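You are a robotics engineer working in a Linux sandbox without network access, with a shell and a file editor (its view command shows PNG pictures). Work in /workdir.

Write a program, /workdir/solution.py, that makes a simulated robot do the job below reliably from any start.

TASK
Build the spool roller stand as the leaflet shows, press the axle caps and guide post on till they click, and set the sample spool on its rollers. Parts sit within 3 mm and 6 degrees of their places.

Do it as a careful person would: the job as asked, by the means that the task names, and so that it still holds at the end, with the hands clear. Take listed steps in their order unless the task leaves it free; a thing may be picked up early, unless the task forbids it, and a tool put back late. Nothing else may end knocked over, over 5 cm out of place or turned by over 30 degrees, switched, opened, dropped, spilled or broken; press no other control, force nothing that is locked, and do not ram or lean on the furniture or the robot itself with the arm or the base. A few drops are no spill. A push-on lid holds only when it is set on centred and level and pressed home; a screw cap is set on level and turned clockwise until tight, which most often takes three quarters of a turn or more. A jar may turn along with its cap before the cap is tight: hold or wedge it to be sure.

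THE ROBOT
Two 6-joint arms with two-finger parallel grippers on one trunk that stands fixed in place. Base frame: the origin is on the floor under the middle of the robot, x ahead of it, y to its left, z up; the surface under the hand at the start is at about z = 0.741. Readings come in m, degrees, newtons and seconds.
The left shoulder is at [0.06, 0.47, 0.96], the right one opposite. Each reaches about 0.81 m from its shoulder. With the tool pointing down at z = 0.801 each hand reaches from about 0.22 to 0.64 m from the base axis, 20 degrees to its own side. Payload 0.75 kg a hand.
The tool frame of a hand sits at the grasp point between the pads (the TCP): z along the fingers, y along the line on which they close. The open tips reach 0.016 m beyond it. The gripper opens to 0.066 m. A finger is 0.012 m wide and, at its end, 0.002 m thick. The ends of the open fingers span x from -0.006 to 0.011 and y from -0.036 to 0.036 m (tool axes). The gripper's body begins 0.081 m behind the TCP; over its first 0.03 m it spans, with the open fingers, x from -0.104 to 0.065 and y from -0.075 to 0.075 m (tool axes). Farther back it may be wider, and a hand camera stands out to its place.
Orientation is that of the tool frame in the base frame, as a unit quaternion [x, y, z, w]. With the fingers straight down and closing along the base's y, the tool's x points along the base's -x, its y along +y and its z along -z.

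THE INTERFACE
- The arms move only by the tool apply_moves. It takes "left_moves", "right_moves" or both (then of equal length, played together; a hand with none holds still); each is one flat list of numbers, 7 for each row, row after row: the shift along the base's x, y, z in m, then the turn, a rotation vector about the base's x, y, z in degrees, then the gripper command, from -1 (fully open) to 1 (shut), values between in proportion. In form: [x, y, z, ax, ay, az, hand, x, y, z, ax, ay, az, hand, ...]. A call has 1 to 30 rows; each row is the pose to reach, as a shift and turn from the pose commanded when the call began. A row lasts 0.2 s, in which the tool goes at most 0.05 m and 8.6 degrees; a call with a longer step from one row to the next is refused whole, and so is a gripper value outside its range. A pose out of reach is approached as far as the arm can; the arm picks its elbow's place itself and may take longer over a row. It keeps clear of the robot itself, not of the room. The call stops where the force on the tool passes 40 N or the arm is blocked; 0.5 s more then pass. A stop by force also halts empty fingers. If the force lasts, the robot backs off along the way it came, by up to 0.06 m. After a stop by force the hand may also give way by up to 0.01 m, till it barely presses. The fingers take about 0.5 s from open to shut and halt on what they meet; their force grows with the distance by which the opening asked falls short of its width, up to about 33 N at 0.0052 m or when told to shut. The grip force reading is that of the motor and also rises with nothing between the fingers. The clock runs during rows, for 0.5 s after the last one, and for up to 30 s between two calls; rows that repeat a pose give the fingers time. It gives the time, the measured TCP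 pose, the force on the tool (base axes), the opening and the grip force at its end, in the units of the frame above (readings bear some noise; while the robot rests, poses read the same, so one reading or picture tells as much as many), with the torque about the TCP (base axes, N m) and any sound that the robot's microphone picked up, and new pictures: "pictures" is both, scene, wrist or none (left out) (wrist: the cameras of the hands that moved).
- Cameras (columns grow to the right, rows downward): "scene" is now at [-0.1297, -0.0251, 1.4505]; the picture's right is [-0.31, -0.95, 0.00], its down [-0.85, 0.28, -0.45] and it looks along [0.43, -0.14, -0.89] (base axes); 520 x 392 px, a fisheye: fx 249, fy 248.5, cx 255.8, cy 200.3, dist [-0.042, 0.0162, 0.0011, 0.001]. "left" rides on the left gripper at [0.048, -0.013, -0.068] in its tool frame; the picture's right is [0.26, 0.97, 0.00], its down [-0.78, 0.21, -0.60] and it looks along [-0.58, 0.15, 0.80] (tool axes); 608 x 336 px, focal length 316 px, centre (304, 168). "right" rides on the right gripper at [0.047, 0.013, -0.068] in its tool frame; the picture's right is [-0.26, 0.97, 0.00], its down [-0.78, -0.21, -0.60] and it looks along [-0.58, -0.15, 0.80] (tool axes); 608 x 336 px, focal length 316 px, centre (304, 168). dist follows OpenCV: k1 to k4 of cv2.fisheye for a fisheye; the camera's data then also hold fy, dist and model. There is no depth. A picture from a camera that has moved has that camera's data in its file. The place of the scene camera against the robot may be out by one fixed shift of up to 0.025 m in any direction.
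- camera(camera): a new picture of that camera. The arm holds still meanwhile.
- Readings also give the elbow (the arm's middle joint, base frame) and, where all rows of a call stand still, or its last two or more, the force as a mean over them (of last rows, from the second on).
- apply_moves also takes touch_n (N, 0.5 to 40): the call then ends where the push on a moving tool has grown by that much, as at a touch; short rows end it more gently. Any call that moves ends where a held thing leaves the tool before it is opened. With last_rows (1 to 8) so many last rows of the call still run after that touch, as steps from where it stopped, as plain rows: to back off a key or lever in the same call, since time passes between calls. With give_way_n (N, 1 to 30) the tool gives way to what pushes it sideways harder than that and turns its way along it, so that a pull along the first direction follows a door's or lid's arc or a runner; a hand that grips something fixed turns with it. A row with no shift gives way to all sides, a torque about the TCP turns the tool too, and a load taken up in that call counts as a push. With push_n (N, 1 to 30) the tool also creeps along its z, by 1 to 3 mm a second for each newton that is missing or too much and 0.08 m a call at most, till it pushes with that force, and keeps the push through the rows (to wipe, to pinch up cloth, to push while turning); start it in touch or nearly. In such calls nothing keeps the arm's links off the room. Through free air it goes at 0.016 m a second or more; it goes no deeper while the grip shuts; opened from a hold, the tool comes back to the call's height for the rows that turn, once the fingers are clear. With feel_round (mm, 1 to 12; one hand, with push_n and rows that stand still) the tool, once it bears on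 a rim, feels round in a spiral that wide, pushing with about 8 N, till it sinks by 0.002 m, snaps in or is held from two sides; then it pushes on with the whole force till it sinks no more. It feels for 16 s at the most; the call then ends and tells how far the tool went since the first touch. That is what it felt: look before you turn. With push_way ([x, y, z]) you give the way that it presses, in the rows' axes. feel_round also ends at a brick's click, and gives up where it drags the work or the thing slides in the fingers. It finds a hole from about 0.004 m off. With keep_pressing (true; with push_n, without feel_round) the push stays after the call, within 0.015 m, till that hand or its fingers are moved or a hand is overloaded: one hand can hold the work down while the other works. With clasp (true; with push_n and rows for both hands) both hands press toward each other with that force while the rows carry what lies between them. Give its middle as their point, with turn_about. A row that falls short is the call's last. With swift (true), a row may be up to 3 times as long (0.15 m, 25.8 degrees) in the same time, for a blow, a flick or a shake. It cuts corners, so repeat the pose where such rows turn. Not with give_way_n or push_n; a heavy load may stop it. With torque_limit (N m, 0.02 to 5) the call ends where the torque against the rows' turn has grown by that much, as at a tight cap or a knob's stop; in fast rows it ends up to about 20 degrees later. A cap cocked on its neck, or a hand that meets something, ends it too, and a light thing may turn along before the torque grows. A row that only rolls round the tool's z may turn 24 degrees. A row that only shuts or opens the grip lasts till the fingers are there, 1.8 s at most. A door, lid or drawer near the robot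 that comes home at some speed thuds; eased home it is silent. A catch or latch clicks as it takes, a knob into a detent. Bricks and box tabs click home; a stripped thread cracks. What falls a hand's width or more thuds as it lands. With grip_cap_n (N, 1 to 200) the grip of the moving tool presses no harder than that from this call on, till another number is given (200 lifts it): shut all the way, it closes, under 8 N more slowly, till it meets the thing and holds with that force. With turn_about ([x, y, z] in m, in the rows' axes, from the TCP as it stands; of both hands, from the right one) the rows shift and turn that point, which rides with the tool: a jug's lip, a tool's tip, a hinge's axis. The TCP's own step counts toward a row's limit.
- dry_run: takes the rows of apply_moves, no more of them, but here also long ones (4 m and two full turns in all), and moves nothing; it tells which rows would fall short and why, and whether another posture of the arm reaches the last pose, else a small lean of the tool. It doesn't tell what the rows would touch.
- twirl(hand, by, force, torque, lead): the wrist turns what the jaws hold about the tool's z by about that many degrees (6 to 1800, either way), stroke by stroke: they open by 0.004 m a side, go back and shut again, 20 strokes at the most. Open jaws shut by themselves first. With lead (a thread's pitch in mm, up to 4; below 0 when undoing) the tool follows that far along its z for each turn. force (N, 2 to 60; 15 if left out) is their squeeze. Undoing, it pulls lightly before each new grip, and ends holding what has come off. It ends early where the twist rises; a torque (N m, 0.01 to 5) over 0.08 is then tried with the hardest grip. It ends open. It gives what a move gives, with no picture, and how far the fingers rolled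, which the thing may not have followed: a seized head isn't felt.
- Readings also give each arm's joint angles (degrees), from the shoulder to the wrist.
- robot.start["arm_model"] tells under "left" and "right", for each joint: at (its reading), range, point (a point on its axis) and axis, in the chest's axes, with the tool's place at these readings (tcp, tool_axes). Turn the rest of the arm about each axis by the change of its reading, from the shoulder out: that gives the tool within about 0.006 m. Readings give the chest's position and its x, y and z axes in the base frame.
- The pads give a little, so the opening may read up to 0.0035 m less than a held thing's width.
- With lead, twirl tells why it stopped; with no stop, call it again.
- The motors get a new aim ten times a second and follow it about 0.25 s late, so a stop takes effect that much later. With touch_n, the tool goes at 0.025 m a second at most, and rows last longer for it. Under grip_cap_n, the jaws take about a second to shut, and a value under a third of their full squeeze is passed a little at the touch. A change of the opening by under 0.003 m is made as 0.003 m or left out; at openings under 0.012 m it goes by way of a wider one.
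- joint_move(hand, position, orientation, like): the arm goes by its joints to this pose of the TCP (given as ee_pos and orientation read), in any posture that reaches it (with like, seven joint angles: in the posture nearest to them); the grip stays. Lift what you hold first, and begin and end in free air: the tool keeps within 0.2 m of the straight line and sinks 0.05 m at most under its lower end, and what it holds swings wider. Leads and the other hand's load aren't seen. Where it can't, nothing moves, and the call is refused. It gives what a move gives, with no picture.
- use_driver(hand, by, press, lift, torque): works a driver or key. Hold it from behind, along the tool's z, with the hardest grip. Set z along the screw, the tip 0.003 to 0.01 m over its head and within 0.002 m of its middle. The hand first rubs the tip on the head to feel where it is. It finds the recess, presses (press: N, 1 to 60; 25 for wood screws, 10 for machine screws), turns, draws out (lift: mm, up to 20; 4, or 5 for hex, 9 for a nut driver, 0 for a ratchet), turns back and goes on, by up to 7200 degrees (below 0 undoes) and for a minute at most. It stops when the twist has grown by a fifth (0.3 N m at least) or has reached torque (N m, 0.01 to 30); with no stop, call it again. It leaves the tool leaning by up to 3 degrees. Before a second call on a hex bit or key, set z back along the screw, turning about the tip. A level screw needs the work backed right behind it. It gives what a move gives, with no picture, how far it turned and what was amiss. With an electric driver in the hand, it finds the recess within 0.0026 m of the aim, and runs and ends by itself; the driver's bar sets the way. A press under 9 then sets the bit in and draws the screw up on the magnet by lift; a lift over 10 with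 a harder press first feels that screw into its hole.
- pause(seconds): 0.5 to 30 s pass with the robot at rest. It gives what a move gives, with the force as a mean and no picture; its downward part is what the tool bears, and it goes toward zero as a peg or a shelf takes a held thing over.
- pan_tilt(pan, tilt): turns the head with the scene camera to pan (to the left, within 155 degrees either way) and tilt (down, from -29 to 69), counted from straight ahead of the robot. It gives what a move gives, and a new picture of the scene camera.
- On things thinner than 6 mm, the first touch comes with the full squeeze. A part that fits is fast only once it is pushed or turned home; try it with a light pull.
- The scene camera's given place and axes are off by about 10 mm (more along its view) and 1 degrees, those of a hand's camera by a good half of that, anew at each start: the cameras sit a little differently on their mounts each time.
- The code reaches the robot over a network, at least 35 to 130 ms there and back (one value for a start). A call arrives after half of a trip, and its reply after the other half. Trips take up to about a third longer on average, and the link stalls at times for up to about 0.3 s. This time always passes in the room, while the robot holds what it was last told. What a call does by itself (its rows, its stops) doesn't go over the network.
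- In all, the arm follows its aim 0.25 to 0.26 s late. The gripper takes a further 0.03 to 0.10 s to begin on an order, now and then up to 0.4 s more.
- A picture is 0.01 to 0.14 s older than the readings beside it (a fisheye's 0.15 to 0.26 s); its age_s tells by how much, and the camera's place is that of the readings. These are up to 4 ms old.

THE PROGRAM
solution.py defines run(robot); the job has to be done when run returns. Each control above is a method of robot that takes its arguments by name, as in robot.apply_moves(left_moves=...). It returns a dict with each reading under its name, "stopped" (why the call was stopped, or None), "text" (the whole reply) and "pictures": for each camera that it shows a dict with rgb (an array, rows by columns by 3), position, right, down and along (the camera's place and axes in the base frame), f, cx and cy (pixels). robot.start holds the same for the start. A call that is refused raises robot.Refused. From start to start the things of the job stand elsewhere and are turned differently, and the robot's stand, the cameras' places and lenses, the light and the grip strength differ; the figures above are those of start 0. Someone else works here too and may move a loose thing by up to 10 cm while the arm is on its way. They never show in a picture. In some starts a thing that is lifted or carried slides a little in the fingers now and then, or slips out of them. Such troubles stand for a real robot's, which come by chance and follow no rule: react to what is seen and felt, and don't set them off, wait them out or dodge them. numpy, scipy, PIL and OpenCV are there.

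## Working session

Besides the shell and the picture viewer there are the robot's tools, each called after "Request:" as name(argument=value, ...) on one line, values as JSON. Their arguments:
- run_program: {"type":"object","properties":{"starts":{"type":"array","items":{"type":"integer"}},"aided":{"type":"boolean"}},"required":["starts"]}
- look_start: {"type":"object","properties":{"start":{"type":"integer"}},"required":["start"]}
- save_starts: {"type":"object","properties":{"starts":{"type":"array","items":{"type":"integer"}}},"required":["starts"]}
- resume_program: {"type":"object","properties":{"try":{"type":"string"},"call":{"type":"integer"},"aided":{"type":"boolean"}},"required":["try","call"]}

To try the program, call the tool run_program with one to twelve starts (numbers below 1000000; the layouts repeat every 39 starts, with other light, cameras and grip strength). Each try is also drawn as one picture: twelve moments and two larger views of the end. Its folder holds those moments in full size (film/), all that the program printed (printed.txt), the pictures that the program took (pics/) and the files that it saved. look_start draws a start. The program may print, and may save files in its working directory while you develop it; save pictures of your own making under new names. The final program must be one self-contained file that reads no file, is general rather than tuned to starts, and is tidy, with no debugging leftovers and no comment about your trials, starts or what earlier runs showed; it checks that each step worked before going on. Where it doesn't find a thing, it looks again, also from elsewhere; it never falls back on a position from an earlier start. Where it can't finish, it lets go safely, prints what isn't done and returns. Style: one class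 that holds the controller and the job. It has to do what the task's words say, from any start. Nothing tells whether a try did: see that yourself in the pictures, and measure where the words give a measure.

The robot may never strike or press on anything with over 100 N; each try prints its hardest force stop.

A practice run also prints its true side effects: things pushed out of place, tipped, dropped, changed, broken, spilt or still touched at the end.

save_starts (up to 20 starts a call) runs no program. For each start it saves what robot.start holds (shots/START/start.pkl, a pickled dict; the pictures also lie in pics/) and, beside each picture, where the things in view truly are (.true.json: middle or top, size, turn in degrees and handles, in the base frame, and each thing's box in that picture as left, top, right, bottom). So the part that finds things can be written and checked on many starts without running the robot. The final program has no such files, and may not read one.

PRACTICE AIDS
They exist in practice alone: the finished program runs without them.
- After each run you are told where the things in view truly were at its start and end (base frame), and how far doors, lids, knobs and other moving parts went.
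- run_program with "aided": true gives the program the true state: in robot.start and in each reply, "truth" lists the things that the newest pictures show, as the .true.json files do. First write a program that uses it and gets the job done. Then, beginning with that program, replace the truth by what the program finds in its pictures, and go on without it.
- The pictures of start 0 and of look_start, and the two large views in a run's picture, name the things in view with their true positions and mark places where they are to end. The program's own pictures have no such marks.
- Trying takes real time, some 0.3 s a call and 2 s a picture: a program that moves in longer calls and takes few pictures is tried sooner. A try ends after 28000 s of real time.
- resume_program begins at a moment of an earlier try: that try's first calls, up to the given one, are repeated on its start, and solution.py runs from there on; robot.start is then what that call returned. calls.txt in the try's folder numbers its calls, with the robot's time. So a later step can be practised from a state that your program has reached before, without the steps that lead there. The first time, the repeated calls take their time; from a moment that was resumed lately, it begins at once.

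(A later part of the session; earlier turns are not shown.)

```bash
cd /workdir && wc -l src/*.py && cat build.sh && cat src/10_head.py src/20_arm.py src/30_solids.py src/40_parts.py
```

```text
   73 src/10_head.py
   93 src/20_arm.py
   91 src/30_solids.py
  135 src/40_parts.py
  238 src/50_vision.py
   86 src/60_plan.py
  160 src/70_control.py
  204 src/72_look.py
  243 src/74_handle.py
   60 src/76_job.py
 1383 total
#!/bin/sh
cd /workdir; if [ "$1" = final ]; then cat src/[0-9]*.py > solution.py; else cat src/[0-9]*.py $1 tools/hook.py > solution.py; fi; python3 -c "import solution"; rm -rf __pycache__
"""Builds the spool roller stand with two arms.

The hand cameras fit solid models of the parts to their pictures, so every grasp and every
insertion is aimed by what the hand sees, not by what its motors read. Lengths are in metres and
angles in radians; the solid models are written in millimetres.
"""
from functools import cache
from itertools import product, tee
from types import SimpleNamespace as Record

import cv2
import numpy as np
from numpy.linalg import inv, norm
from scipy.linalg import block_diag
from scipy.spatial.transform import Rotation

MM = 0.001
DEG = np.pi / 180
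X, Y, Z = np.eye(3)
HANDS = ('left', 'right')


# ---------------------------------------------------------------- poses

def pose(shift=(0, 0, 0), turn=(0, 0, 0)):
    """The 4 x 4 matrix of a rotation vector followed by a shift."""
    T = np.eye(4)
    T[:3, :3] = cv2.Rodrigues(np.array(turn, float))[0]
    T[:3, 3] = shift
    return T


def nudge(step):
    """The pose of six numbers: a shift and a rotation vector."""
    return pose(step[:3], step[3:])


def twist(T):
    """The shift and rotation vector of a pose."""
    return np.r_[T[:3, 3], Rotation.from_matrix(T[:3, :3]).as_rotvec()]


def apply(T, points):
    return np.asarray(points) @ T[:3, :3].T + T[:3, 3]


def gap(A, B):
    """Shift and turn that lead from pose A to pose B, in the axes that both are given in."""
    return np.r_[B[:3, 3] - A[:3, 3], twist(B @ inv(A))[3:]]


def moved(T, step):
    """Pose T shifted, and turned about its own origin, in the axes that it is given in."""
    result = pose(turn=step[3:]) @ T
    result[:3, 3] = T[:3, 3] + step[:3]
    return result


def frame(origin, z, y):
    """The pose with this z axis whose y axis lies nearest to the given one."""
    x = unit(np.cross(y, z))
    return np.vstack([np.c_[x, np.cross(unit(z), x), unit(z), origin], [0, 0, 0, 1]])


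def turns(axis, count):
    """So many evenly spaced turns about an axis."""
    return np.array([pose(turn=axis * 2 * np.pi * k / count) for k in range(count)])


def unit(v):
    return v / (norm(v, axis=-1, keepdims=True) + 1e-12)


# ---------------------------------------------------------------- the arms

SHOULDER = {'left': np.array([0.06, 0.47, 0.96]), 'right': np.array([0.06, -0.47, 0.96])}
LINKS = np.array([[0, 0, 0], [0, 0, 0], [0.05955, 0, 0.3], [0, 0, 0.3], [0, 0, 0], [0, 0, 0]])
AXES = np.array([Z, Y, Y, Z, Y, Z])
TOOL_LENGTH = 0.19974
JOINT_SIGNS = {'left': np.array([-1, 1, 1, -1, 1, -1]), 'right': np.ones(6)}
JOINT_LOW = np.radians([-120, -80, 30, -130, 14, -168])
JOINT_HIGH = np.radians([120, 66, 165, 130, 122, 168])
STIFFNESS = np.array([1.25, 4.7, 3.8, 1.2, 1.85, 0.25]) / DEG


def chain(side, q):
    """The frames of the six joints and of the tool."""
    frames, T = [], pose(SHOULDER[side])
    for link, axis, angle in zip(LINKS, AXES, q):
        T = T @ pose(link, axis * angle)
        frames.append(T)
    return np.array(frames + [T @ pose(Z * TOOL_LENGTH)])


def forward(side, q):
    return chain(side, q)[6]


def jacobian(side, q, point):
    """The shift and turn that each joint gives to a point that rides with the tool."""
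    frames = chain(side, q)[:6]
    axes = np.einsum('jab,jb->ja', frames[:, :3, :3], AXES)
    return np.hstack([np.cross(axes, point - frames[:, :3, 3]), axes]).T


def sag(side, q):
    """How far the arm's own weight bends each joint."""
    frames = chain(side, q)
    limbs = [unit(frames[2, :3, 3] - frames[1, :3, 3]), frames[2, :3, 2], frames[6, :3, 2]]
    moments = [[0, 5.6, 0, 0, 0, 0], [0, 2.1, 2.1, 0, 0, 0], [0, 0.5, 0.5, 0.5, 0.5, 0]]
    return (np.cross(limbs, -Z) @ jacobian(side, q, 0)[3:] * moments).sum(0) / STIFFNESS


def friction(side, q):
    """How far each joint trails its motor when it slides."""
    return np.radians([0.28, 0.27, 0.2, 0.08, 0.08, 0.24]) + abs(sag(side, q)) * [0, 0.38, 0.38, 0, 0, 0]


def softness(side, q, way):
    """How far the fingertips yield along a direction for each newton."""
    return ((way @ jacobian(side, q, apply(forward(side, q), FINGERTIPS))[:3]) ** 2 / STIFFNESS).sum()


def inverse(side, T):
    """Joint angles, elbow up and wrist unflipped, for a tool pose or an array of them."""
    wrist = T[..., :3, 3] - TOOL_LENGTH * T[..., :3, 2] - SHOULDER[side]
    upper, lower, span = norm(LINKS[2]), norm(LINKS[3]), norm(wrist, axis=-1)
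    crook = np.arctan2(LINKS[2, 0], LINKS[2, 2])
    waist = np.arctan2(wrist[..., 1], wrist[..., 0])
    shoulder = np.arccos(wrist[..., 2] / span) - crook - np.arccos(
        np.clip((span ** 2 + upper ** 2 - lower ** 2) / (2 * span * upper), -1, 1))
    elbow = crook + np.arccos(np.clip((span ** 2 - upper ** 2 - lower ** 2) / (2 * upper * lower), -1, 1))
    pitch = shoulder + elbow
    forearm = np.stack([np.cos(waist) * np.sin(pitch), np.sin(waist) * np.sin(pitch), np.cos(pitch)], -1)
    hinge = np.stack([-np.sin(waist), np.cos(waist), 0 * waist], -1)
    R = np.stack([np.cross(hinge, forearm), hinge, forearm], -2) @ T[..., :3, :3]
    return np.stack([waist, shoulder, elbow, np.arctan2(R[..., 1, 2], R[..., 0, 2]),
                     np.arccos(np.clip(R[..., 2, 2], -1, 1)), np.arctan2(R[..., 2, 1], -R[..., 2, 0])], -1)


def strain(side, T):
    """How awkward tool poses are: stretched, leaning or near a joint's end. Infinite out of reach."""
    q = inverse(side, T)
    leeway = np.minimum(q - JOINT_LOW, JOINT_HIGH - q).min(-1)
    cramps = [(70 * DEG - q[..., 2]) / (28 * DEG), 1.5 - q[..., 4] / (20 * DEG), 1.5 - leeway / (8 * DEG)]
    cost = (np.maximum(cramps, 0) ** 2).sum(0) + 0.05 * (q[..., 3] ** 2 + q[..., 5] ** 2) + 2 * (1 + T[..., 2, 2])
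    return np.where(leeway > 0, cost, np.inf)


def row_count(side, a, b):
    """How many rows of a moderate length lead from one set of joint angles to another."""
    tools = [forward(side, q) for q in np.linspace(a, b, 7)]
    steps = np.array([gap(T, U) for T, U in zip(tools, tools[1:])]).reshape(6, 2, 3)
    return 6 * (norm(steps, axis=2) / [40 * MM, 7.5 * DEG]).max()


def read_joints(side, reply):
    """The joint readings, sharpened by the finer reading of the tool's pose."""
    q = np.radians(np.delete(reply[side + '_joint angles'], 2)) * JOINT_SIGNS[side]
    tool = pose(reply[side + '_ee_pos'], Rotation.from_quat(reply[side + '_orientation']).as_rotvec())
    weight = np.repeat([1 / (0.07 * MM), 1 / (0.05 * DEG)], 3)
    rows = np.vstack([jacobian(side, q, tool[:3, 3]) * weight[:, None], np.eye(6) / (0.035 * DEG)])
    misfit = np.r_[gap(forward(side, q), tool) * weight, np.zeros(6)]
    return q + np.linalg.lstsq(rows, misfit, rcond=None)[0]


# ---------------------------------------------------------------- solid models

def prism(axis, low, high, outline, far_outline=None):
    """A convex solid between two outlines across an axis, as its two rings of corners."""
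    rings = (low, outline), (high, outline if far_outline is None else far_outline)
    return np.vstack([np.insert(np.array(ring, float), axis, at, axis=1) for at, ring in rings])


def rectangle(a0, a1, b0, b1):
    return [(a0, b0), (a1, b0), (a1, b1), (a0, b1)]


def box(x0, x1, y0, y1, z0, z1):
    return prism(2, z0, z1, rectangle(x0, x1, y0, y1))


def polygon(radius, corners=24):
    angles = np.arange(corners) * 2 * np.pi / corners
    return radius * np.c_[np.cos(angles), np.sin(angles)]


def cylinder(radius, low, high, far_radius=None, corners=24):
    """A cylinder or cone along x."""
    return prism(0, low, high, polygon(radius, corners), polygon(far_radius or radius, corners))


def make_shape(spacing, **solids_by_colour):
    """The union of convex solids: their bounding planes, and points along the edges that lie bare."""
    solids, colours, planes, edges = [], [], [], []
    for colour, group in solids_by_colour.items():
        for corners in group:
            corners, n = corners * MM, len(corners) // 2
            ring = np.arange(n)
            after = (ring + 1) % n
            a, b, c = corners[np.vstack([np.c_[ring, after, after + n], ring[:3] * n // 3, ring[:3] * n // 3 + n]).T]
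            normals = unit(np.cross(unit(b - a), unit(c - a)))
            normals *= np.sign(((a - corners.mean(0)) * normals).sum(1))[:, None]
            for i, j in zip(ring, after):
                for start, end, face in (i, i + n, ring[i - 1]), (i, j, n), (i + n, j + n, n + 1):
                    run = corners[end] - corners[start]
                    count = max(1, int(norm(run) / (spacing * MM)))
                    edges += [np.r_[corners[start] + run * (k + 0.5) / count, unit(run), normals[i], normals[face],
                                    len(solids)] for k in range(count)]
            planes.append(np.c_[normals, -(normals * a).sum(1)])
            solids.append(corners)
            colours.append(colour)
    shape = Record(spacing=spacing * MM, solids=solids, colours=np.array(colours), corners=np.vstack(solids),
                   planes=np.vstack(planes).astype(np.float32), starts=np.cumsum([0] + [len(p) for p in planes[:-1]]))
    shape.radius, shape.low, shape.high = norm(shape.corners, axis=1).max(), shape.corners.min(0), shape.corners.max(0)
    points, runs, one, other, solid = np.split(np.array(edges), [3, 6, 9, 12], axis=1)
    bare = np.ones(len(points), bool)
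    for face, beyond in (one, other), (other, one):
        outward = unit(beyond - face * (face * beyond).sum(1, keepdims=True))
        bare &= distance(shape, points + 0.1 * MM * outward - 0.002 * MM * face) > 0
    shape.points, shape.runs, shape.faces = points[bare], runs[bare], np.array([one[bare], other[bare]])
    shape.paint = shape.colours[solid[bare, 0].astype(int)]
    return shape


def distance(shape, points):
    """About how far points lie outside a shape; negative inside."""
    heights = points.astype(np.float32) @ shape.planes[:, :3].T + shape.planes[:, 3]
    return np.maximum.reduceat(heights, shape.starts, axis=-1).min(-1)


def touches(shape, points, margin):
    """Whether any of the points comes within a margin of a shape."""
    near = points[((points > shape.low - margin) & (points < shape.high + margin)).all(1)]
    return len(near) > 0 and distance(shape, near).min() < margin


def collide(shape, T, other, U, margin):
    """Whether two shapes at their poses come within a margin of each other."""
    sides = (shape, other, inv(T) @ U), (other, shape, inv(U) @ T)
    for a, b, relative in sides:
        corners = apply(relative, b.corners)
        if (corners.min(0) > a.high + margin).any() or (corners.max(0) < a.low - margin).any():
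            return False
    return any(touches(a, apply(relative, b.points), margin) for a, b, relative in sides)


def cast(shape, eye, points):
    """The share of the way from the eye to each point at which the ray enters the shape, or infinity."""
    slopes = (points - eye).astype(np.float32) @ shape.planes[:, :3].T
    slopes[slopes == 0] = 1e-12
    shares = -(shape.planes[:, :3] @ eye + shape.planes[:, 3] + 0.02 * MM).astype(np.float32) / slopes
    enter = np.maximum.reduceat(np.where(slopes < 0, shares, 0), shape.starts, axis=1)
    leave = np.minimum.reduceat(np.where(slopes > 0, shares, np.inf), shape.starts, axis=1)
    return np.where(enter < leave, enter, np.inf).min(1)


# ---------------------------------------------------------------- the hand and the kit

FINGERTIPS = np.array([3.7, 0, 16]) * MM


def finger_solids(opening):
    tip = prism(2, -36, 16, rectangle(-19.97, 19.07, 5.14, 24.61), rectangle(-1.26, 8.73, 0, 1.56))
    root = prism(1, 5.1, 27, [(19, -36), (30, -51), (33, -60), (30, -70), (-31, -70), (-20, -36)])
    return [[(solid + Y * opening / 2) * [1, side, 1] for side in (1, -1)] for solid in (tip, root)]


@cache
def finger_shape(opening):
    """The fingers as the hand's camera sees them, at an opening in millimetres."""
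    tips, roots = finger_solids(opening)
    return make_shape(1.5, black=tips, unseen=roots)


@cache
def hand_shapes(opening):
    """The fingers and, with room to spare, the camera, rail, bracket and wrist."""
    body = [box(30, 67, -27, 27, -110, -63), box(-35, 35, -81, 81, -135, -66), box(-108, 0, -30, 30, -130, -77),
            prism(2, -240, -110, polygon(48, 8))]
    return [make_shape(3, black=sum(finger_solids(opening), [])), make_shape(8, black=body)]


def vee(thickness, length, height, mouth, bottom):
    """A V block across x; the first, second and fourth measures are halves."""
    return [prism(0, -thickness, thickness, [(0, 3), (s * length, 3), (s * length, height), (s * mouth, height),
                                             (0, bottom)]) for s in (1, -1)]


def pocket():
    """A V block between two notched and chamfered walls."""
    wall = np.array([(3.92, 3), (6.83, 3), (6.83, 25), (5.25, 25), (3.92, 21.16)])
    return (vee(3.92, 16.16, 21.66, 13.25, 8) + [box(s * 3.92, s * 6.83, -5.57, 5.57, 3, 17.67) for s in (1, -1)]
            + [prism(1, e * 5.57, e * 16.16, wall * [s, 1]) for e, s in product((1, -1), repeat=2)])


def socket():
    wall = np.array([(6.25, 3), (9.43, 3), (9.43, 17.69), (7.33, 17.69), (6.25, 16.19)])
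    return [prism(axis, -9.43, 9.43, wall * [s, 1]) - Y * 67.05 for axis, s in product((0, 1), (1, -1))]


def pairs(solids, x, ys, z=0):
    """Copies of solids on both sides of the middle, in rows."""
    return [solid + [s * x, y, z] for solid, s, y in product(solids, (1, -1), ys)]


def at(x=0, y=0, z=0, turn=(0, 0, 0)):
    """A pose in millimetres and degrees."""
    return pose(np.array([x, y, z]) * MM, np.radians(turn))


def pinches(point, closing, width, leans, beyond=0, cost=0, spare=9, ways=(1, -1)):
    """Grips from above that close on a point, lean about the closing line and reach beyond the point."""
    grips = []
    for lean, way in product(leans, ways):
        along = apply(pose(turn=closing * lean * DEG), -Z)
        tool = frame((point + along * beyond) * MM, along, way * closing) @ pose(-FINGERTIPS)
        grips.append(Record(tool=tool, width=width * MM, opening=round(width + spare), cost=cost))
    return grips


def make_kind(name, colour, shape, rests, grips=(), alike=turns(X, 1), freedom=None, weight=0.2, holds=()):
    """A kind of thing: how it looks, rests on a table and is gripped, which turns leave it alike or are free."""
    return Record(name=name, colour=colour, shape=shape, rests=rests, grips=grips, alike=alike,
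                  freedom=alike if freedom is None else freedom, weight=weight, holds=holds)


ROUND = turns(X, 48)
BEARING = make_kind(
    'bearing', 'blue', make_shape(1, steel=[cylinder(10.9, -3.4, 3.4)],
                                  blue=[cylinder(9.4, s * 3.3, s * 3.5) for s in (1, -1)]),
    rests=[at(z=3.5, turn=Y * 90), at(z=11)], alike=ROUND,
    grips=[grip for beyond, cost in ((-5, 0), (-6, 0.3), (-7, 1))
           for grip in pinches((0, 0, 0), X, 7, [0], beyond, cost, ways=[1])])
ROLLER = make_kind(
    'roller', 'purple', make_shape(1.5, purple=[cylinder(11.86, -25.15, 25.15), cylinder(14.72, 25.15, 27.77),
                                                cylinder(14.72, -27.77, -25.15)]),
    rests=[at(z=15), at(z=28, turn=Y * 90)], alike=ROUND,
    grips=pinches((0, 0, 0), Y, 24, range(-50, 51, 10), 5, ways=[1]))
for two_ended in BEARING, ROLLER:
    two_ended.alike = two_ended.freedom = np.vstack([ROUND, ROUND @ at(turn=Z * 180)])
AXLE = make_kind(
    'axle', 'orange', make_shape(1.5, orange=[cylinder(9.7, 42, 56, corners=6)],
                                 steel=[cylinder(3.7, -52, 42, corners=16), cylinder(1.6, -55.5, -52, 3.7, 16)]),
    rests=[at(z=6.5, turn=Y * -2.8)], alike=turns(X, 6), freedom=ROUND, weight=0.4,
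    grips=pinches((50, 0, 0), Y, 19.5, range(-30, 46, 5), 4))
CAP = make_kind(
    'axle cap', 'black', make_shape(1, black=[cylinder(9.85, -6.16, 6.16, corners=6)]
                                    + [cylinder(9.85, s * 6.16, s * 6.95, 8.9, 6) for s in (1, -1)]),
    rests=[at(z=8.5), at(z=7, turn=Y * 90), at(z=7, turn=Y * -90)], alike=turns(X, 6), freedom=ROUND,
    grips=pinches((-1.5, 0, 0), Y, 19.5, range(-45, 46, 10), 3))
POST = make_kind(
    'guide post', 'orange', make_shape(1, orange=[box(-6, 6, -6, 6, -32.6, 23.4),
                                                  prism(1, -6.01, 6.01, polygon(9.9)) + Z * 23.4]),
    rests=[at(z=33.5), at(z=6, turn=X * 90), at(z=8.3, turn=Y * 86)], alike=turns(Z, 2),
    grips=pinches((0, 0, 8), Y, 12, range(-50, 51, 10), spare=14))
SPOOL = make_kind(
    'spool', 'green', make_shape(4, black=[cylinder(70, s * 20.2, s * 22.5, corners=48) for s in (1, -1)],
                                 green=[cylinder(57, -20.2, 20.2, corners=48)]),
    rests=[at(z=70)], alike=ROUND, weight=2.5, grips=pinches((0, 0, 0), X, 45, [0], -38, spare=20))
BASE = make_kind(
    'base', 'yellow', make_shape(2, yellow=[box(-42.6, 42.6, -79.6, 79.6, 2.26, 4.68)] + socket() + pairs(
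        pocket(), 35.95, (-20, 60)) + pairs(vee(3.06, 13.96, 16.73, 10.92, 5.6), 17.05, (-20, 60))),
    rests=[at()], weight=0.8,
    grips=[grip for point, closing, width, cost in (
        ((0, -67, 11), X, 19, 0.6), ((0, -67, 11), Y, 19, 0.3), ((36, -20, 12), X, 14, 0), ((-36, -20, 12), X, 14, 0),
        ((36, -20, 13), Y, 32, 0), ((-36, -20, 13), Y, 32, 0), ((36, 60, 12), X, 14, 0.5), ((-36, 60, 12), X, 14, 0.5),
        ((36, 60, 13), Y, 32, 0.3), ((-36, 60, 13), Y, 32, 0.3))
        for grip in pinches(point, closing, width, range(-48, 49, 12), cost=cost, spare=8)])
BEARING_RACK = make_kind(
    'bearing rack', 'purple', make_shape(2.5, grey=[box(-75.3, 75.3, -130.2, 130.2, 1, 3)] + pairs(
        pocket(), 36, (-105, -40), -4) + pairs(vee(3.06, 13.96, 16.73, 10.92, 5.6), 17.05, (30, 100), -1.1)),
    rests=[at()], holds=[(BEARING, at(x, y, 20)) for y in (-105, -40) for x in (36, -36)]
    + [(ROLLER, at(0, y, 22)) for y in (30, 100)])
AXLE_RACK = make_kind(
    'axle rack', 'green', make_shape(2.5, grey=[box(-75.5, 75.5, -125.2, 125.2, 1, 3)]
                                     + pairs(vee(3, 9, 19.1, 6, 12.8), 30, (-108, -55))),
    rests=[at()], holds=[(AXLE, at(3, y, 18)) for y in (-108, -55)] + [(SPOOL, at(0, 53.3, 74))])
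LEAFLET = make_shape(20, unseen=[prism(0, -450, 450, [(0, 0), (250, 0), (250, 280), (180, 280)])])

WHOLE = Record(kind=BASE, seat=at(), way=Z)
# The leaflet's steps: a part's seat on the base, the way out of it, how far out it is free,
# its leading point, and the most newtons that it is pushed with.
STEPS = [Record(kind=kind, seat=seat, way=way, depth=depth * MM, nose=nose * MM, force=force)
         for kind, seats, way, depth, nose, force in (
             (BEARING, [at(x, y, 24) for y in (60, -20) for x in (36, -36)], Z, 13, 0 * X, 0),
             (ROLLER, [at(0, y, 23) for y in (60, -20)], Z, 18, 0 * X, 0),
             (AXLE, [at(1, y, 23.8) for y in (60, -20)], X, 96, -52 * X, 12),
             (CAP, [at(-51, y, 24) for y in (60, -20)], -X, 12, 0 * X, 32),
             (POST, [at(0, -67, 38.5)], Z, 13, -33 * Z, 32),
             (SPOOL, [at(0, 20, 96)], Z, 10, 0 * X, 0)) for seat in seats]
```

```bash
cd /workdir && cat src/60_plan.py src/70_control.py
```

```text
# ---------------------------------------------------------------- planning

BACK_OFF = pose(-Z * 45 * MM)
LIFT = Z * 32 * MM
RUN_UP = 8 * MM


def hand_bodies(tool, opening):
    return [(shape, tool) for shape in hand_shapes(opening)]


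def is_clear(side, tool, opening, obstacles, table, margin=0.5 * MM, loads=()):
    """Whether hand, forearm and loads keep a margin from the table and from (shape, pose) obstacles."""
    bodies = hand_bodies(tool, opening) + [(shape, tool @ T) for shape, T in loads]
    if min(apply(T, shape.corners)[:, 2].min() for shape, T in bodies) < table + margin:
        return False
    forearm = np.linspace(*chain(side, inverse(side, tool))[2:4, :3, 3], 12)
    return not any(any(collide(shape, T, other, U, margin) for shape, T in bodies)
                   or touches(other, apply(inv(U), forearm), 45 * MM) for other, U in obstacles)


def make_station(kind, poses, way_out, table, obstacles, seat=()):
    """A place where a thing is gripped or let go in any of these poses, with the strain of each hand and grip.

    The bodies of the seat may touch the thing, but not the hand.
    """
    tools = poses @ np.array([grip.tool for grip in kind.grips])[:, None]
    upright = tools[..., 2, 2] < -0.5
    way = np.array([tools[upright], tools[upright] @ BACK_OFF, pose(way_out) @ tools[upright]])
    costs = np.full((2,) + upright.shape, np.inf)
    costs[:, upright] = [strain(side, way).max(0) for side in HANDS]
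    return Record(kind=kind, poses=poses, way_out=way_out, table=table, obstacles=obstacles, seat=list(seat),
                  costs=costs, checked=np.zeros(costs.shape, bool))


def serves(side, grip, T, station):
    """Whether the hand gets to and from a thing at pose T, both empty and with the thing."""
    tool, shape, bodies = T @ grip.tool, station.kind.shape, station.seat + station.obstacles
    carried = [pose(station.way_out * share) @ tool for share in (1, 0.5)]
    loads = [(shape, inv(grip.tool))] if station.way_out.any() else []
    return (is_clear(side, carried[0], grip.opening, station.obstacles, station.table, 4 * MM, loads)
            and all(is_clear(side, U, grip.opening, bodies + [(shape, T)], station.table) for U in (tool, tool @ BACK_OFF))
            and all(is_clear(side, U, grip.opening, bodies, station.table) for U in carried))


def grip_costs(*stations):
    """For each hand and grip, the least cost of serving all stations that is not ruled out yet."""
    return sum(station.costs.min(2) for station in stations) + [grip.cost for grip in stations[0].kind.grips]


def choose_grip(*stations, limit=np.inf):
    """The best hand and grip that serve all stations, with the thing's pose at each; or None."""
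    while True:
        costs = grip_costs(*stations)
        hand, number = np.unravel_index(costs.argmin(), costs.shape)
        plan = Record(cost=costs.min(), side=HANDS[hand], grip=stations[0].kind.grips[number], poses=[])
        if plan.cost >= limit:
            return None
        for station in stations:
            choice = hand, number, station.costs[hand, number].argmin()
            plan.poses.append(station.poses[choice[2]])
            if not (station.checked[choice] or serves(plan.side, plan.grip, plan.poses[-1], station)):
                station.costs[choice] = np.inf
                break
            station.checked[choice] = True
        else:
            return plan


def free_spots(kind, outline, obstacles, table, pitch, yaws):
    """The poses in which a thing stands apart from all obstacles, with its middle inside an outline."""
    def cells(points):
        return np.clip(points[..., :2] / (2 * MM) + 600, 0, 1199).astype(np.int32)

    inside, taken = np.zeros((2, 1200, 1200), np.uint8)
    cv2.fillConvexPoly(inside, cv2.convexHull(cells(outline)), 1)
    for shape, T in obstacles:
        cv2.fillConvexPoly(taken, cv2.convexHull(cells(apply(T, shape.corners))), 1)
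    firm, free = ~grown(1 - inside, 12).T, (grown(inside, 20) & ~grown(taken, 5)).T
    middles = np.array([(x, y, table) for x, y in product(np.arange(-1, 1, pitch), repeat=2)])
    poses = np.array([pose(middle) @ yaws @ kind.rests[0]
                      for middle in middles[firm[tuple(cells(middles).T)]]]).reshape(-1, 4, 4)
    rim = np.array(list(product(*np.linspace(kind.shape.low, kind.shape.high, 7).T)))
    return np.array([T for T in poses if free[tuple(cells(apply(T, rim)).T)].all()])


# ---------------------------------------------------------------- the controller and the job

OPEN = 66
PARKED = {side: at(330, y, 1040, Y * 180) for side, y in zip(HANDS, (420, -420))}
ON_TABLE = certainty((20, 20, 0.3, 0.15, 0.15, 10))
ANYHOW = certainty((30, 30, 30, 5, 5, 10))
IN_PLACE = certainty((3, 3, 0.4, 0.2, 0.2, 3))
SLID = certainty((1, 1, 0.01, 0.01, 0.01, 1))
BETWEEN_HANDS = certainty((0.4, 0.4, 0.3, 0.2, 0.2, 0.2))


class Builder:
    """Moves the arms, keeps track of the things on the table and works through the leaflet."""

    def __init__(self, robot):
        self.robot, self.table, self.things, self.fence, self.heard = robot, 0.741, [], [], ''
        self.base, self.parts, self.outline, self.done = None, [], None, 0
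        self.arms = {}
        for side in HANDS:
            picture = robot.start['pictures'][side]
            camera = frame(picture['position'], np.array(picture['along']), picture['down'])
            self.arms[side] = Record(
                side=side, mount=inv(forward(side, read_joints(side, robot.start))) @ camera, pose=np.eye(4),
                offset=np.zeros(6), sureness=np.diag(np.radians([1, 0.4, 0.6, 2, 1.5, 3]) ** -2),
                bias=np.zeros(6), drag=np.zeros(6), lessons=0, push=np.zeros(3), opening=OPEN, load=None)
        self.read(robot.start)

    # ------------------------------------------------------------ moving

    def other(self, arm):
        return self.arms[HANDS[arm.side == 'left']]

    def read(self, reply):
        self.reply = reply
        self.heard += reply['text'].lower()
        for side, arm in self.arms.items():
            before, arm.q = arm.pose, read_joints(side, reply) + arm.offset
            arm.pose, arm.width = forward(side, arm.q), reply[side + '_grip_width']
            if arm.load:
                self.shift(arm.load, arm.pose @ inv(before) @ arm.load.pose)

    def command(self, arm, q, way):
        """The motor angles that bring the soft joints to q against weight, friction and the wanted push."""
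        force = arm.push + Z * (arm.load.kind.weight if arm.load else 0)
        torques = jacobian(arm.side, q, apply(forward(arm.side, q), FINGERTIPS))[:3].T @ force
        lead = torques / STIFFNESS - sag(arm.side, q) + arm.bias + way * (friction(arm.side, q) + arm.drag)
        return q - arm.offset + lead

    def aim_at(self, arm, aim):
        """Sends the motors to these angles outright, which is more exact than by rows."""
        T = forward(arm.side, aim)
        self.read(self.robot.joint_move(hand=arm.side, position=T[:3, 3].tolist(),
                                        orientation=Rotation.from_matrix(T[:3, :3]).as_quat().tolist(),
                                        like=self.reply[arm.side + '_joint angles']))
        arm.aim = aim

    def anchor(self, arm):
        """Tells an arm to stay where it is, so that later rows start from a known command."""
        arm.push = np.zeros(3)
        self.aim_at(arm, self.command(arm, arm.q, 0))

    def heed_stop(self, arm):
        stopped = self.reply['stopped']
        if stopped:
            self.anchor(arm)
            raise RuntimeError(stopped)

    def send(self, arm, path):
        """Plays motor angles, a row each."""
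        for first in range(0, len(path), 30):
            aims = path[first:first + 30]
            steps = np.array([gap(forward(arm.side, arm.aim), forward(arm.side, aim)) for aim in aims])
            rows = np.c_[steps[:, :3], steps[:, 3:] / DEG, np.full(len(aims), 1 - 2 * arm.opening / OPEN)]
            self.read(self.robot.apply_moves(**{arm.side + '_moves': rows.ravel().tolist()}))
            arm.aim = aims[-1]
            self.heed_stop(arm)

    def hop(self, arm, aim):
        """Makes a short move."""
        try:
            self.aim_at(arm, aim)
            self.heed_stop(arm)
        except self.robot.Refused:
            self.send(arm, np.linspace(arm.aim, aim, 4 + int(row_count(arm.side, arm.aim, aim)))[1:])

    def drive(self, arm, q, free=True):
        """Moves an arm straight to joint angles. In free air, what it misses by teaches its bias and drag."""
        way = np.sign(q - arm.q) * (abs(q - arm.q) > 0.03 * DEG)
        first, last = self.command(arm, arm.q, way), self.command(arm, q, way)
        rows = row_count(arm.side, first, last)
        if rows > 0.1 and abs(first - arm.aim).max() > 0.5 * DEG:
            self.hop(arm, first)
        if rows < 0.5:
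            self.hop(arm, last)
        else:
            shares = (1 - np.cos(np.linspace(0, np.pi, 3 + int(1.6 * rows)))) / 2
            self.send(arm, first + np.outer(shares[1:], last - first))
            arm.lessons = 0
        if free:
            arm.lessons += 1
            miss = np.clip(q - arm.q, -0.5 * DEG, 0.5 * DEG) / (min(arm.lessons + 3, 9) if rows < 0.5 else 9)
            arm.bias += miss * abs(way)
            arm.drag += 0.6 * miss * way

    def joints_for(self, arm, T, focus):
        """Joint angles for a tool pose. A slight change is made without the elbow, and is exact at the focus."""
        q = inverse(arm.side, T)
        if abs(q[2] - arm.q[2]) < 0.8 * DEG:
            rows = jacobian(arm.side, q, focus) * np.repeat([1, 0.03], 3)[:, None]
            q += (arm.q[2] - q[2]) * np.insert(-np.linalg.pinv(np.delete(rows, 2, 1)) @ rows[:, 2], 2, 1)
        return q

    def glide(self, arm, T, stride=15 * MM, within=np.inf, focus=None, free=True):
        """Moves the tool along a line in strides, then corrects till the focus is within so much of its place."""
        focus = apply(T, FINGERTIPS) if focus is None else focus
        start, step = arm.pose, gap(arm.pose, T)
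        for share in np.linspace(0, 1, 2 + int(norm(step[:3]) / stride))[1:]:
            U = moved(start, step * share)
            self.drive(arm, self.joints_for(arm, U, focus), free)
        for attempt in range(12):
            if norm(apply(arm.pose @ inv(T), focus) - focus) < within * (1 + attempt / 10):
                break
            self.drive(arm, self.joints_for(arm, T, focus), free)

    def route(self, arm, goal):
        """Joint angles along the lowest way to a tool pose that touches nothing, or None."""
        loads = placed(self.group(arm.load), inv(arm.pose) @ arm.load.pose) if arm.load else []
        obstacles = self.bodies(arm.load) + self.fence + self.hand(self.other(arm))
        ends = np.array([apply(T, FINGERTIPS) for T in (arm.pose, goal)])
        for height in 0, 0.08, 0.11, 0.15, 0.2, 0.26, 0.32:
            knots = [arm.q, inverse(arm.side, goal)]
            for T in arm.pose, goal:
                rise = self.table + height - T[2, 3]
                if rise > 0:
                    above = pose(rise * (Z + 0.25 * unit(SHOULDER[arm.side] - T[:3, 3]) * [1, 1, 0])) @ T
                    knots.insert(-1, np.clip(inverse(arm.side, above), JOINT_LOW, JOINT_HIGH))
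            tools = (forward(arm.side, q) for a, b in zip(knots, knots[1:])
                     for q in np.linspace(a, b, 2 + int(2 * row_count(arm.side, a, b)))[1:])
            if all(is_clear(arm.side, T, round(arm.width / MM), obstacles, self.table,
                            min(15 * MM, 0.2 * norm(ends - apply(T, FINGERTIPS), axis=1).min()), loads) for T in tools):
                return knots[1:]
        return None

    def travel(self, arm, goal):
        knots = self.route(arm, goal)
        if knots is None:
            raise RuntimeError('there is no free way for the hand')
        for q in knots:
            self.drive(arm, q)

    def park(self, arm):
        if norm(gap(arm.pose, PARKED[arm.side])) > 0.05:
            self.travel(arm, PARKED[arm.side])

    def set_fingers(self, arm, opening):
        """Opens the fingers to so many millimetres; 0 grips."""
        if opening != arm.opening:
            arm.opening = opening
            self.send(arm, [arm.aim] * 3)
```

```bash
cd /workdir && cat src/72_look.py src/76_job.py
```

```text
    # ------------------------------------------------------------ what lies where

    def add(self, kind, T=np.eye(4), on=None):
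        """Notes a thing, along with what a rack of its kind holds. It counts as lost until it is seen."""
        thing = Record(number=len(self.things), kind=kind, pose=T, on=on, lost=on is None)
        self.things.append(thing)
        for rider, offset in kind.holds:
            self.add(rider, T @ offset, thing)
        return thing

    def family(self, thing):
        return [thing] + [rider for rider in self.things if rider.on is thing]

    def shift(self, thing, T):
        change = nudge(twist(T)) @ inv(thing.pose)
        for member in self.family(thing):
            member.pose = change @ member.pose

    def group(self, thing):
        """The shapes of a thing and of what lies on it, with their poses in its frame."""
        return [(member.kind.shape, inv(thing.pose) @ member.pose) for member in self.family(thing)]

    def bodies(self, *but):
        """Shape and pose of every thing whose place is known, but for these and what lies on them."""
        return [(thing.kind.shape, thing.pose) for thing in self.things
                if not (thing.on or thing).lost and thing not in but and not (thing.on and thing.on in but)]

    def hand(self, arm):
        return hand_bodies(arm.pose, round(arm.width / MM))

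    # ------------------------------------------------------------ looking

    def look(self, arm):
        picture = self.robot.camera(camera=arm.side)['pictures'][arm.side]
        view = make_view(picture['rgb'], arm.pose @ arm.mount, picture['f'], (picture['cx'] - 0.5, picture['cy'] - 0.5))
        view.fingers, view.q, view.hand = finger_shape(round(arm.width / MM, 1)), arm.q, self.hand(self.other(arm))
        view.hidden = grown(render(view, [(view.fingers, arm.pose)]), 3)
        return view

    def match(self, thing, views, guess, prior, reaches=(16, 12, 8, 5, 3, 2)):
        """Fits a thing and what lies on it to views, with everything else in the way."""
        return fit([(view, self.group(thing), self.bodies(thing) + view.hand) for view in views], guess, prior, reaches)

    def viewpoints(self, arm, point, distance):
        """Tool poses whose camera sees a point between the fingertips from about so far, and their costs."""
        eye = frame(arm.mount[:3, 3], FINGERTIPS - arm.mount[:3, 3], Y)
        tools, costs = [], []
        for tilt, scale in product((8, 22, 36, 50, 60), (1, 1.25, 1.6, 2.1, 2.8)):
            eyes = turns(Z, 12)[:, None] @ at(turn=Y * (180 - tilt)) @ pose(-Z * distance * scale) @ turns(Z, 12)
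            tools.append(pose(point) @ eyes.reshape(-1, 4, 4) @ inv(eye))
            costs.append(0.5 * strain(arm.side, tools[-1]) + ((tilt - 25) / 40) ** 2 + 2 * (scale - 1))
        return np.vstack(tools), np.concatenate(costs)

    def go_first(self, arm, point, tools, costs, obstacles=()):
        """Travels to the cheapest viewpoint with room around it and a free line of sight; tells whether it did."""
        solid = self.bodies() + self.fence + self.hand(self.other(arm)) + list(obstacles)
        screens = [(shape, inv(T)) for shape, T in solid if not touches(shape, apply(inv(T), [point]), 10 * MM)]
        for T in tools[np.argsort(costs)[:min(400, np.isfinite(costs).sum())]]:
            eye = apply(T, arm.mount[:3, 3])
            if (all(cast(shape, apply(U, eye), apply(U, [point])) > 1 for shape, U in screens)
                    and is_clear(arm.side, T, OPEN, solid, self.table, 25 * MM) and self.route(arm, T)):
                self.travel(arm, T)
                self.set_fingers(arm, OPEN)
                return True
        return False

    def view_of(self, point, distance, along=np.zeros(3), obstacles=()):
        """A view of a point by whichever free hand gets the better one, if possible along this line."""
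        options = []
        for arm in [arm for arm in self.arms.values() if not arm.load]:
            tools, costs = self.viewpoints(arm, point, distance)
            costs += 0.1 * norm(inverse(arm.side, tools) - arm.q, axis=1)
            costs -= 6 * abs(unit((tools @ arm.mount)[:, :3, 3] - point) @ unit(along))
            options.append((arm, tools, costs))
        for arm, tools, costs in sorted(options, key=lambda option: option[2].min()):
            if not self.other(arm).load:
                self.park(self.other(arm))
            if self.go_first(arm, point, tools, costs, obstacles):
                return self.look(arm)
        raise RuntimeError('no camera gets a view of the place')

    def overviews(self):
        """Views from high up: the middle of the table first, then its sides, then all from other angles."""
        for toward, y in product((Z, Z + 0.5 * Y, Z - 0.5 * Y), (0.14, -0.14, 0.42, -0.42)):
            yield self.view_of(np.array([0.42 - 0.1 * abs(y), y, self.table]), 0.42, toward)

    def sightings(self, thing, view, prior=ON_TABLE, rests=1):
        """The fits of a thing to the patches of its colour in a view, the most convincing first."""
        guesses = detect(view, thing.kind, self.group(thing), thing.kind.rests[:rests], self.table,
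                         self.bodies(thing) + view.hand)
        guesses = [guess for guess in guesses
                   if not any(touches(shape, apply(inv(T), [guess.pose[:3, 3]]), MM) for shape, T in self.fence)]
        fits = []
        for guess in guesses[:9]:
            found = self.match(thing, [view], guess.pose, prior)
            found.merit = found.support * found.shown ** 0.25 * guess.overlap ** 0.5
            if found.support > 0.5 and found.shown > 12:
                fits.append(found)
        return sorted(fits, key=lambda found: -found.merit)

    def find(self, thing, views, rests=1):
        """Looks for a thing in views, and takes a sighting for true once a second, closer view bears it out."""
        thing.on, thing.lost, tried = None, True, []
        for view in views:
            for sighting in self.sightings(thing, view, rests=rests):
                point = sighting.pose[:3, 3]
                if any(norm(point - other) < 15 * MM for other in tried):
                    continue
                tried.append(point)
                closer = self.view_of(point, 0.13 + 1.2 * thing.kind.shape.radius)
                for found in self.sightings(thing, closer, rests=rests):
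                    if found.support > 0.6 and norm(found.pose[:3, 3] - point) < 15 * MM:
                        self.shift(thing, found.pose)
                        thing.lost = False
                        return
        raise RuntimeError(f'the {thing.kind.name} is nowhere to be seen')

    def refind(self, thing):
        """Looks for a thing that is not where it was: around that place first, then everywhere."""
        thing.on, thing.lost = None, True
        point = np.r_[thing.pose[:2, 3], self.table]
        nearby = (self.view_of(point, 0.3, toward) for toward in (Z, Z - 0.6 * X))
        self.find(thing, (view for views in (nearby, self.overviews()) for view in views), rests=None)

    def calibrate_camera(self, arm):
        """Finds how the camera sits on the hand from its pictures of the fingers."""
        sights = []
        for opening in 20, 44, OPEN:
            self.set_fingers(arm, opening)
            view = self.look(arm)
            view.camera, view.hidden = arm.mount, np.zeros_like(view.hidden)
            sights.append((view, [(view.fingers, np.eye(4))], []))
        found = fit(sights, np.eye(4), certainty((5, 5, 5, 0.6, 0.6, 0.6)), (50, 40, 30, 20, 12, 8, 4, 2, 2))
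        arm.mount = inv(found.pose) @ arm.mount

    def circle_base(self, arm, distance, height, count):
        """Sees the base from postures as unlike as can be, with the fingertips above a height."""
        self.park(self.other(arm))
        point, seen = self.base.pose[:3, 3], []
        tools, costs = self.viewpoints(arm, point, distance)
        costs[(tools[:, 2, 3] < self.table + height) | (tools[:, 2, 2] > -0.65)] = np.inf
        joints, novelty = inverse(arm.side, tools) * [2, 2, 2, 1, 2, 0.5], np.full(len(tools), 2.0)
        for _ in range(count):
            if self.go_first(arm, point, tools, costs - 2 * novelty):
                novelty = np.minimum(novelty, norm(joints - arm.q * [2, 2, 2, 1, 2, 0.5], axis=1))
                for found in self.sightings(self.base, self.look(arm), ANYHOW)[:1]:
                    if found.support > 0.8:
                        seen.append(Record(arm=arm, reading=arm.q - arm.offset, base=inv(arm.pose) @ found.pose,
                                           information=found.information))
        return seen

    def calibrate_arms(self, distance, height, count):
        """Finds the joints' offsets and the table's height that make all views of the base agree."""
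        for _ in range(3):
            seen = [sight for arm in self.arms.values() for sight in self.circle_base(arm, distance, height, count)]
            if len(seen) >= count:
                offsets, sureness, base, misfit = solve_offsets(list(self.arms.values()), seen)
                if misfit < 2.5 * MM:
                    for arm, offset, sure in zip(self.arms.values(), offsets, sureness):
                        arm.offset, arm.sureness = offset, sure
                    for thing in self.things:
                        thing.pose = pose(Z * (base[2, 3] - self.table)) @ thing.pose
                    self.table = base[2, 3]
                    self.shift(self.base, base)
                    self.read(self.reply)
                    return
            self.find_base()
        raise RuntimeError('the views of the base do not agree')

    def find_base(self):
        for view in self.overviews():
            for found in self.sightings(self.base, view, ANYHOW):
                if found.support > 0.8 and found.shown > 100:
                    self.shift(self.base, found.pose)
                    self.base.lost = False
                    return
        raise RuntimeError('the base is nowhere to be seen')

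    def survey(self):
        """Calibrates cameras and arms, and finds the whole kit."""
        for arm in self.arms.values():
            self.anchor(arm)
            self.park(arm)
            self.calibrate_camera(arm)
        self.base = self.add(BASE)
        self.find_base()
        self.calibrate_arms(0.29, 0.19, 6)
        views = tee(self.overviews(), 5)
        axle_rack, bearing_rack = self.add(AXLE_RACK), self.add(BEARING_RACK)
        self.find(axle_rack, views[0])
        self.find(bearing_rack, views[1])
        behind = frame(Z * self.table + self.base.pose[:3, 3] * [1, 1, 0], Z,
                       np.cross(Z, axle_rack.pose[:3, 3] - bearing_rack.pose[:3, 3]))
        depth = max(apply(inv(behind) @ T, shape.corners)[:, 1].max() for shape, T in self.bodies())
        self.fence = [(LEAFLET, behind @ pose(Y * (depth + 5 * MM)))]
        for kind, stream in zip((POST, CAP, CAP), views[2:]):
            self.find(self.add(kind), stream)
        for cap in self.things[-2:]:
            if cap.pose[:3, 0] @ behind[:3, 0] < 0:
                cap.pose = cap.pose @ at(turn=Z * 180)
        self.outline = np.vstack([apply(T, shape.corners) for shape, T in self.bodies()])
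        for step in STEPS:
            self.parts.append(next(thing for thing in self.things if thing.kind is step.kind and thing not in self.parts))

    # ------------------------------------------------------------ the job

    def best_spot(self, numbers):
        """Where on the table the base lets the hands do these steps most easily, or None."""
        picks = {n: self.pick_station(self.parts[n], self.base, *self.parts[:n]) for n in numbers}
        least = {n: choose_grip(picks[n]) for n in numbers}
        numbers = sorted(filter(least.get, numbers), key=lambda n: STEPS[n].kind not in (AXLE, CAP))
        spots = [self.base.pose, *free_spots(BASE, self.outline, self.bodies(self.base), self.table, 0.02, turns(Z, 24))]
        limit, best, bounds = 6, None, np.zeros(len(spots))
        for (k, T), n in product(enumerate(spots), numbers):
            if bounds[k] < limit:
                seat = self.seat_station(STEPS[n], n, T, STEPS[n].depth + RUN_UP)
                bounds[k] = max(bounds[k], grip_costs(picks[n], seat).min() - least[n].cost)
        for k in np.argsort(bounds):
            worst = bounds[k]
            for n in numbers:
                if worst < limit:
                    plan = choose_grip(self.step_station(n, spots[k]), picks[n], limit=limit + least[n].cost)
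                    worst = max(worst, plan.cost - least[n].cost) if plan else np.inf
            if worst < limit:
                limit, best = worst - 0.1, spots[k]
        return best

    def bring_within_reach(self, thing, target):
        """If no one grip serves both a thing's place and the target, sets it down where a second grip can."""
        source = self.pick_station(thing)
        direct = choose_grip(source, target)
        limit, best = direct.cost - 3 if direct else np.inf, None
        if limit < 0:
            return
        spots = free_spots(thing.kind, self.outline, self.bodies(thing), self.table, 0.03, turns(Z, 12))
        stops = [self.table_station(thing, T) for T in spots]
        for stop in sorted(stops, key=lambda stop: grip_costs(source, stop).min() + grip_costs(stop, target).min()):
            first = choose_grip(source, stop, limit=limit - grip_costs(stop, target).min())
            second = first and choose_grip(stop, target, limit=limit - first.cost)
            if second:
                limit, best = first.cost + second.cost - 0.2, stop
        if best:
            self.move_to_spot(thing, best.poses[0])

    def stage_base(self):
        spot = self.best_spot(range(self.done, len(STEPS)))
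        self.bring_within_reach(self.base, self.table_station(self.base, spot))
        self.move_to_spot(self.base, spot)

    def prepare(self):
        self.survey()
        self.stage_base()
        self.calibrate_arms(0.2, 0.08, 4)

    def build(self):
        self.prepare()
        for self.done in range(self.done, len(STEPS)):
            self.mount(self.done)
        for arm in self.arms.values():
            self.park(arm)


def run(robot):
    Builder(robot).build()
```

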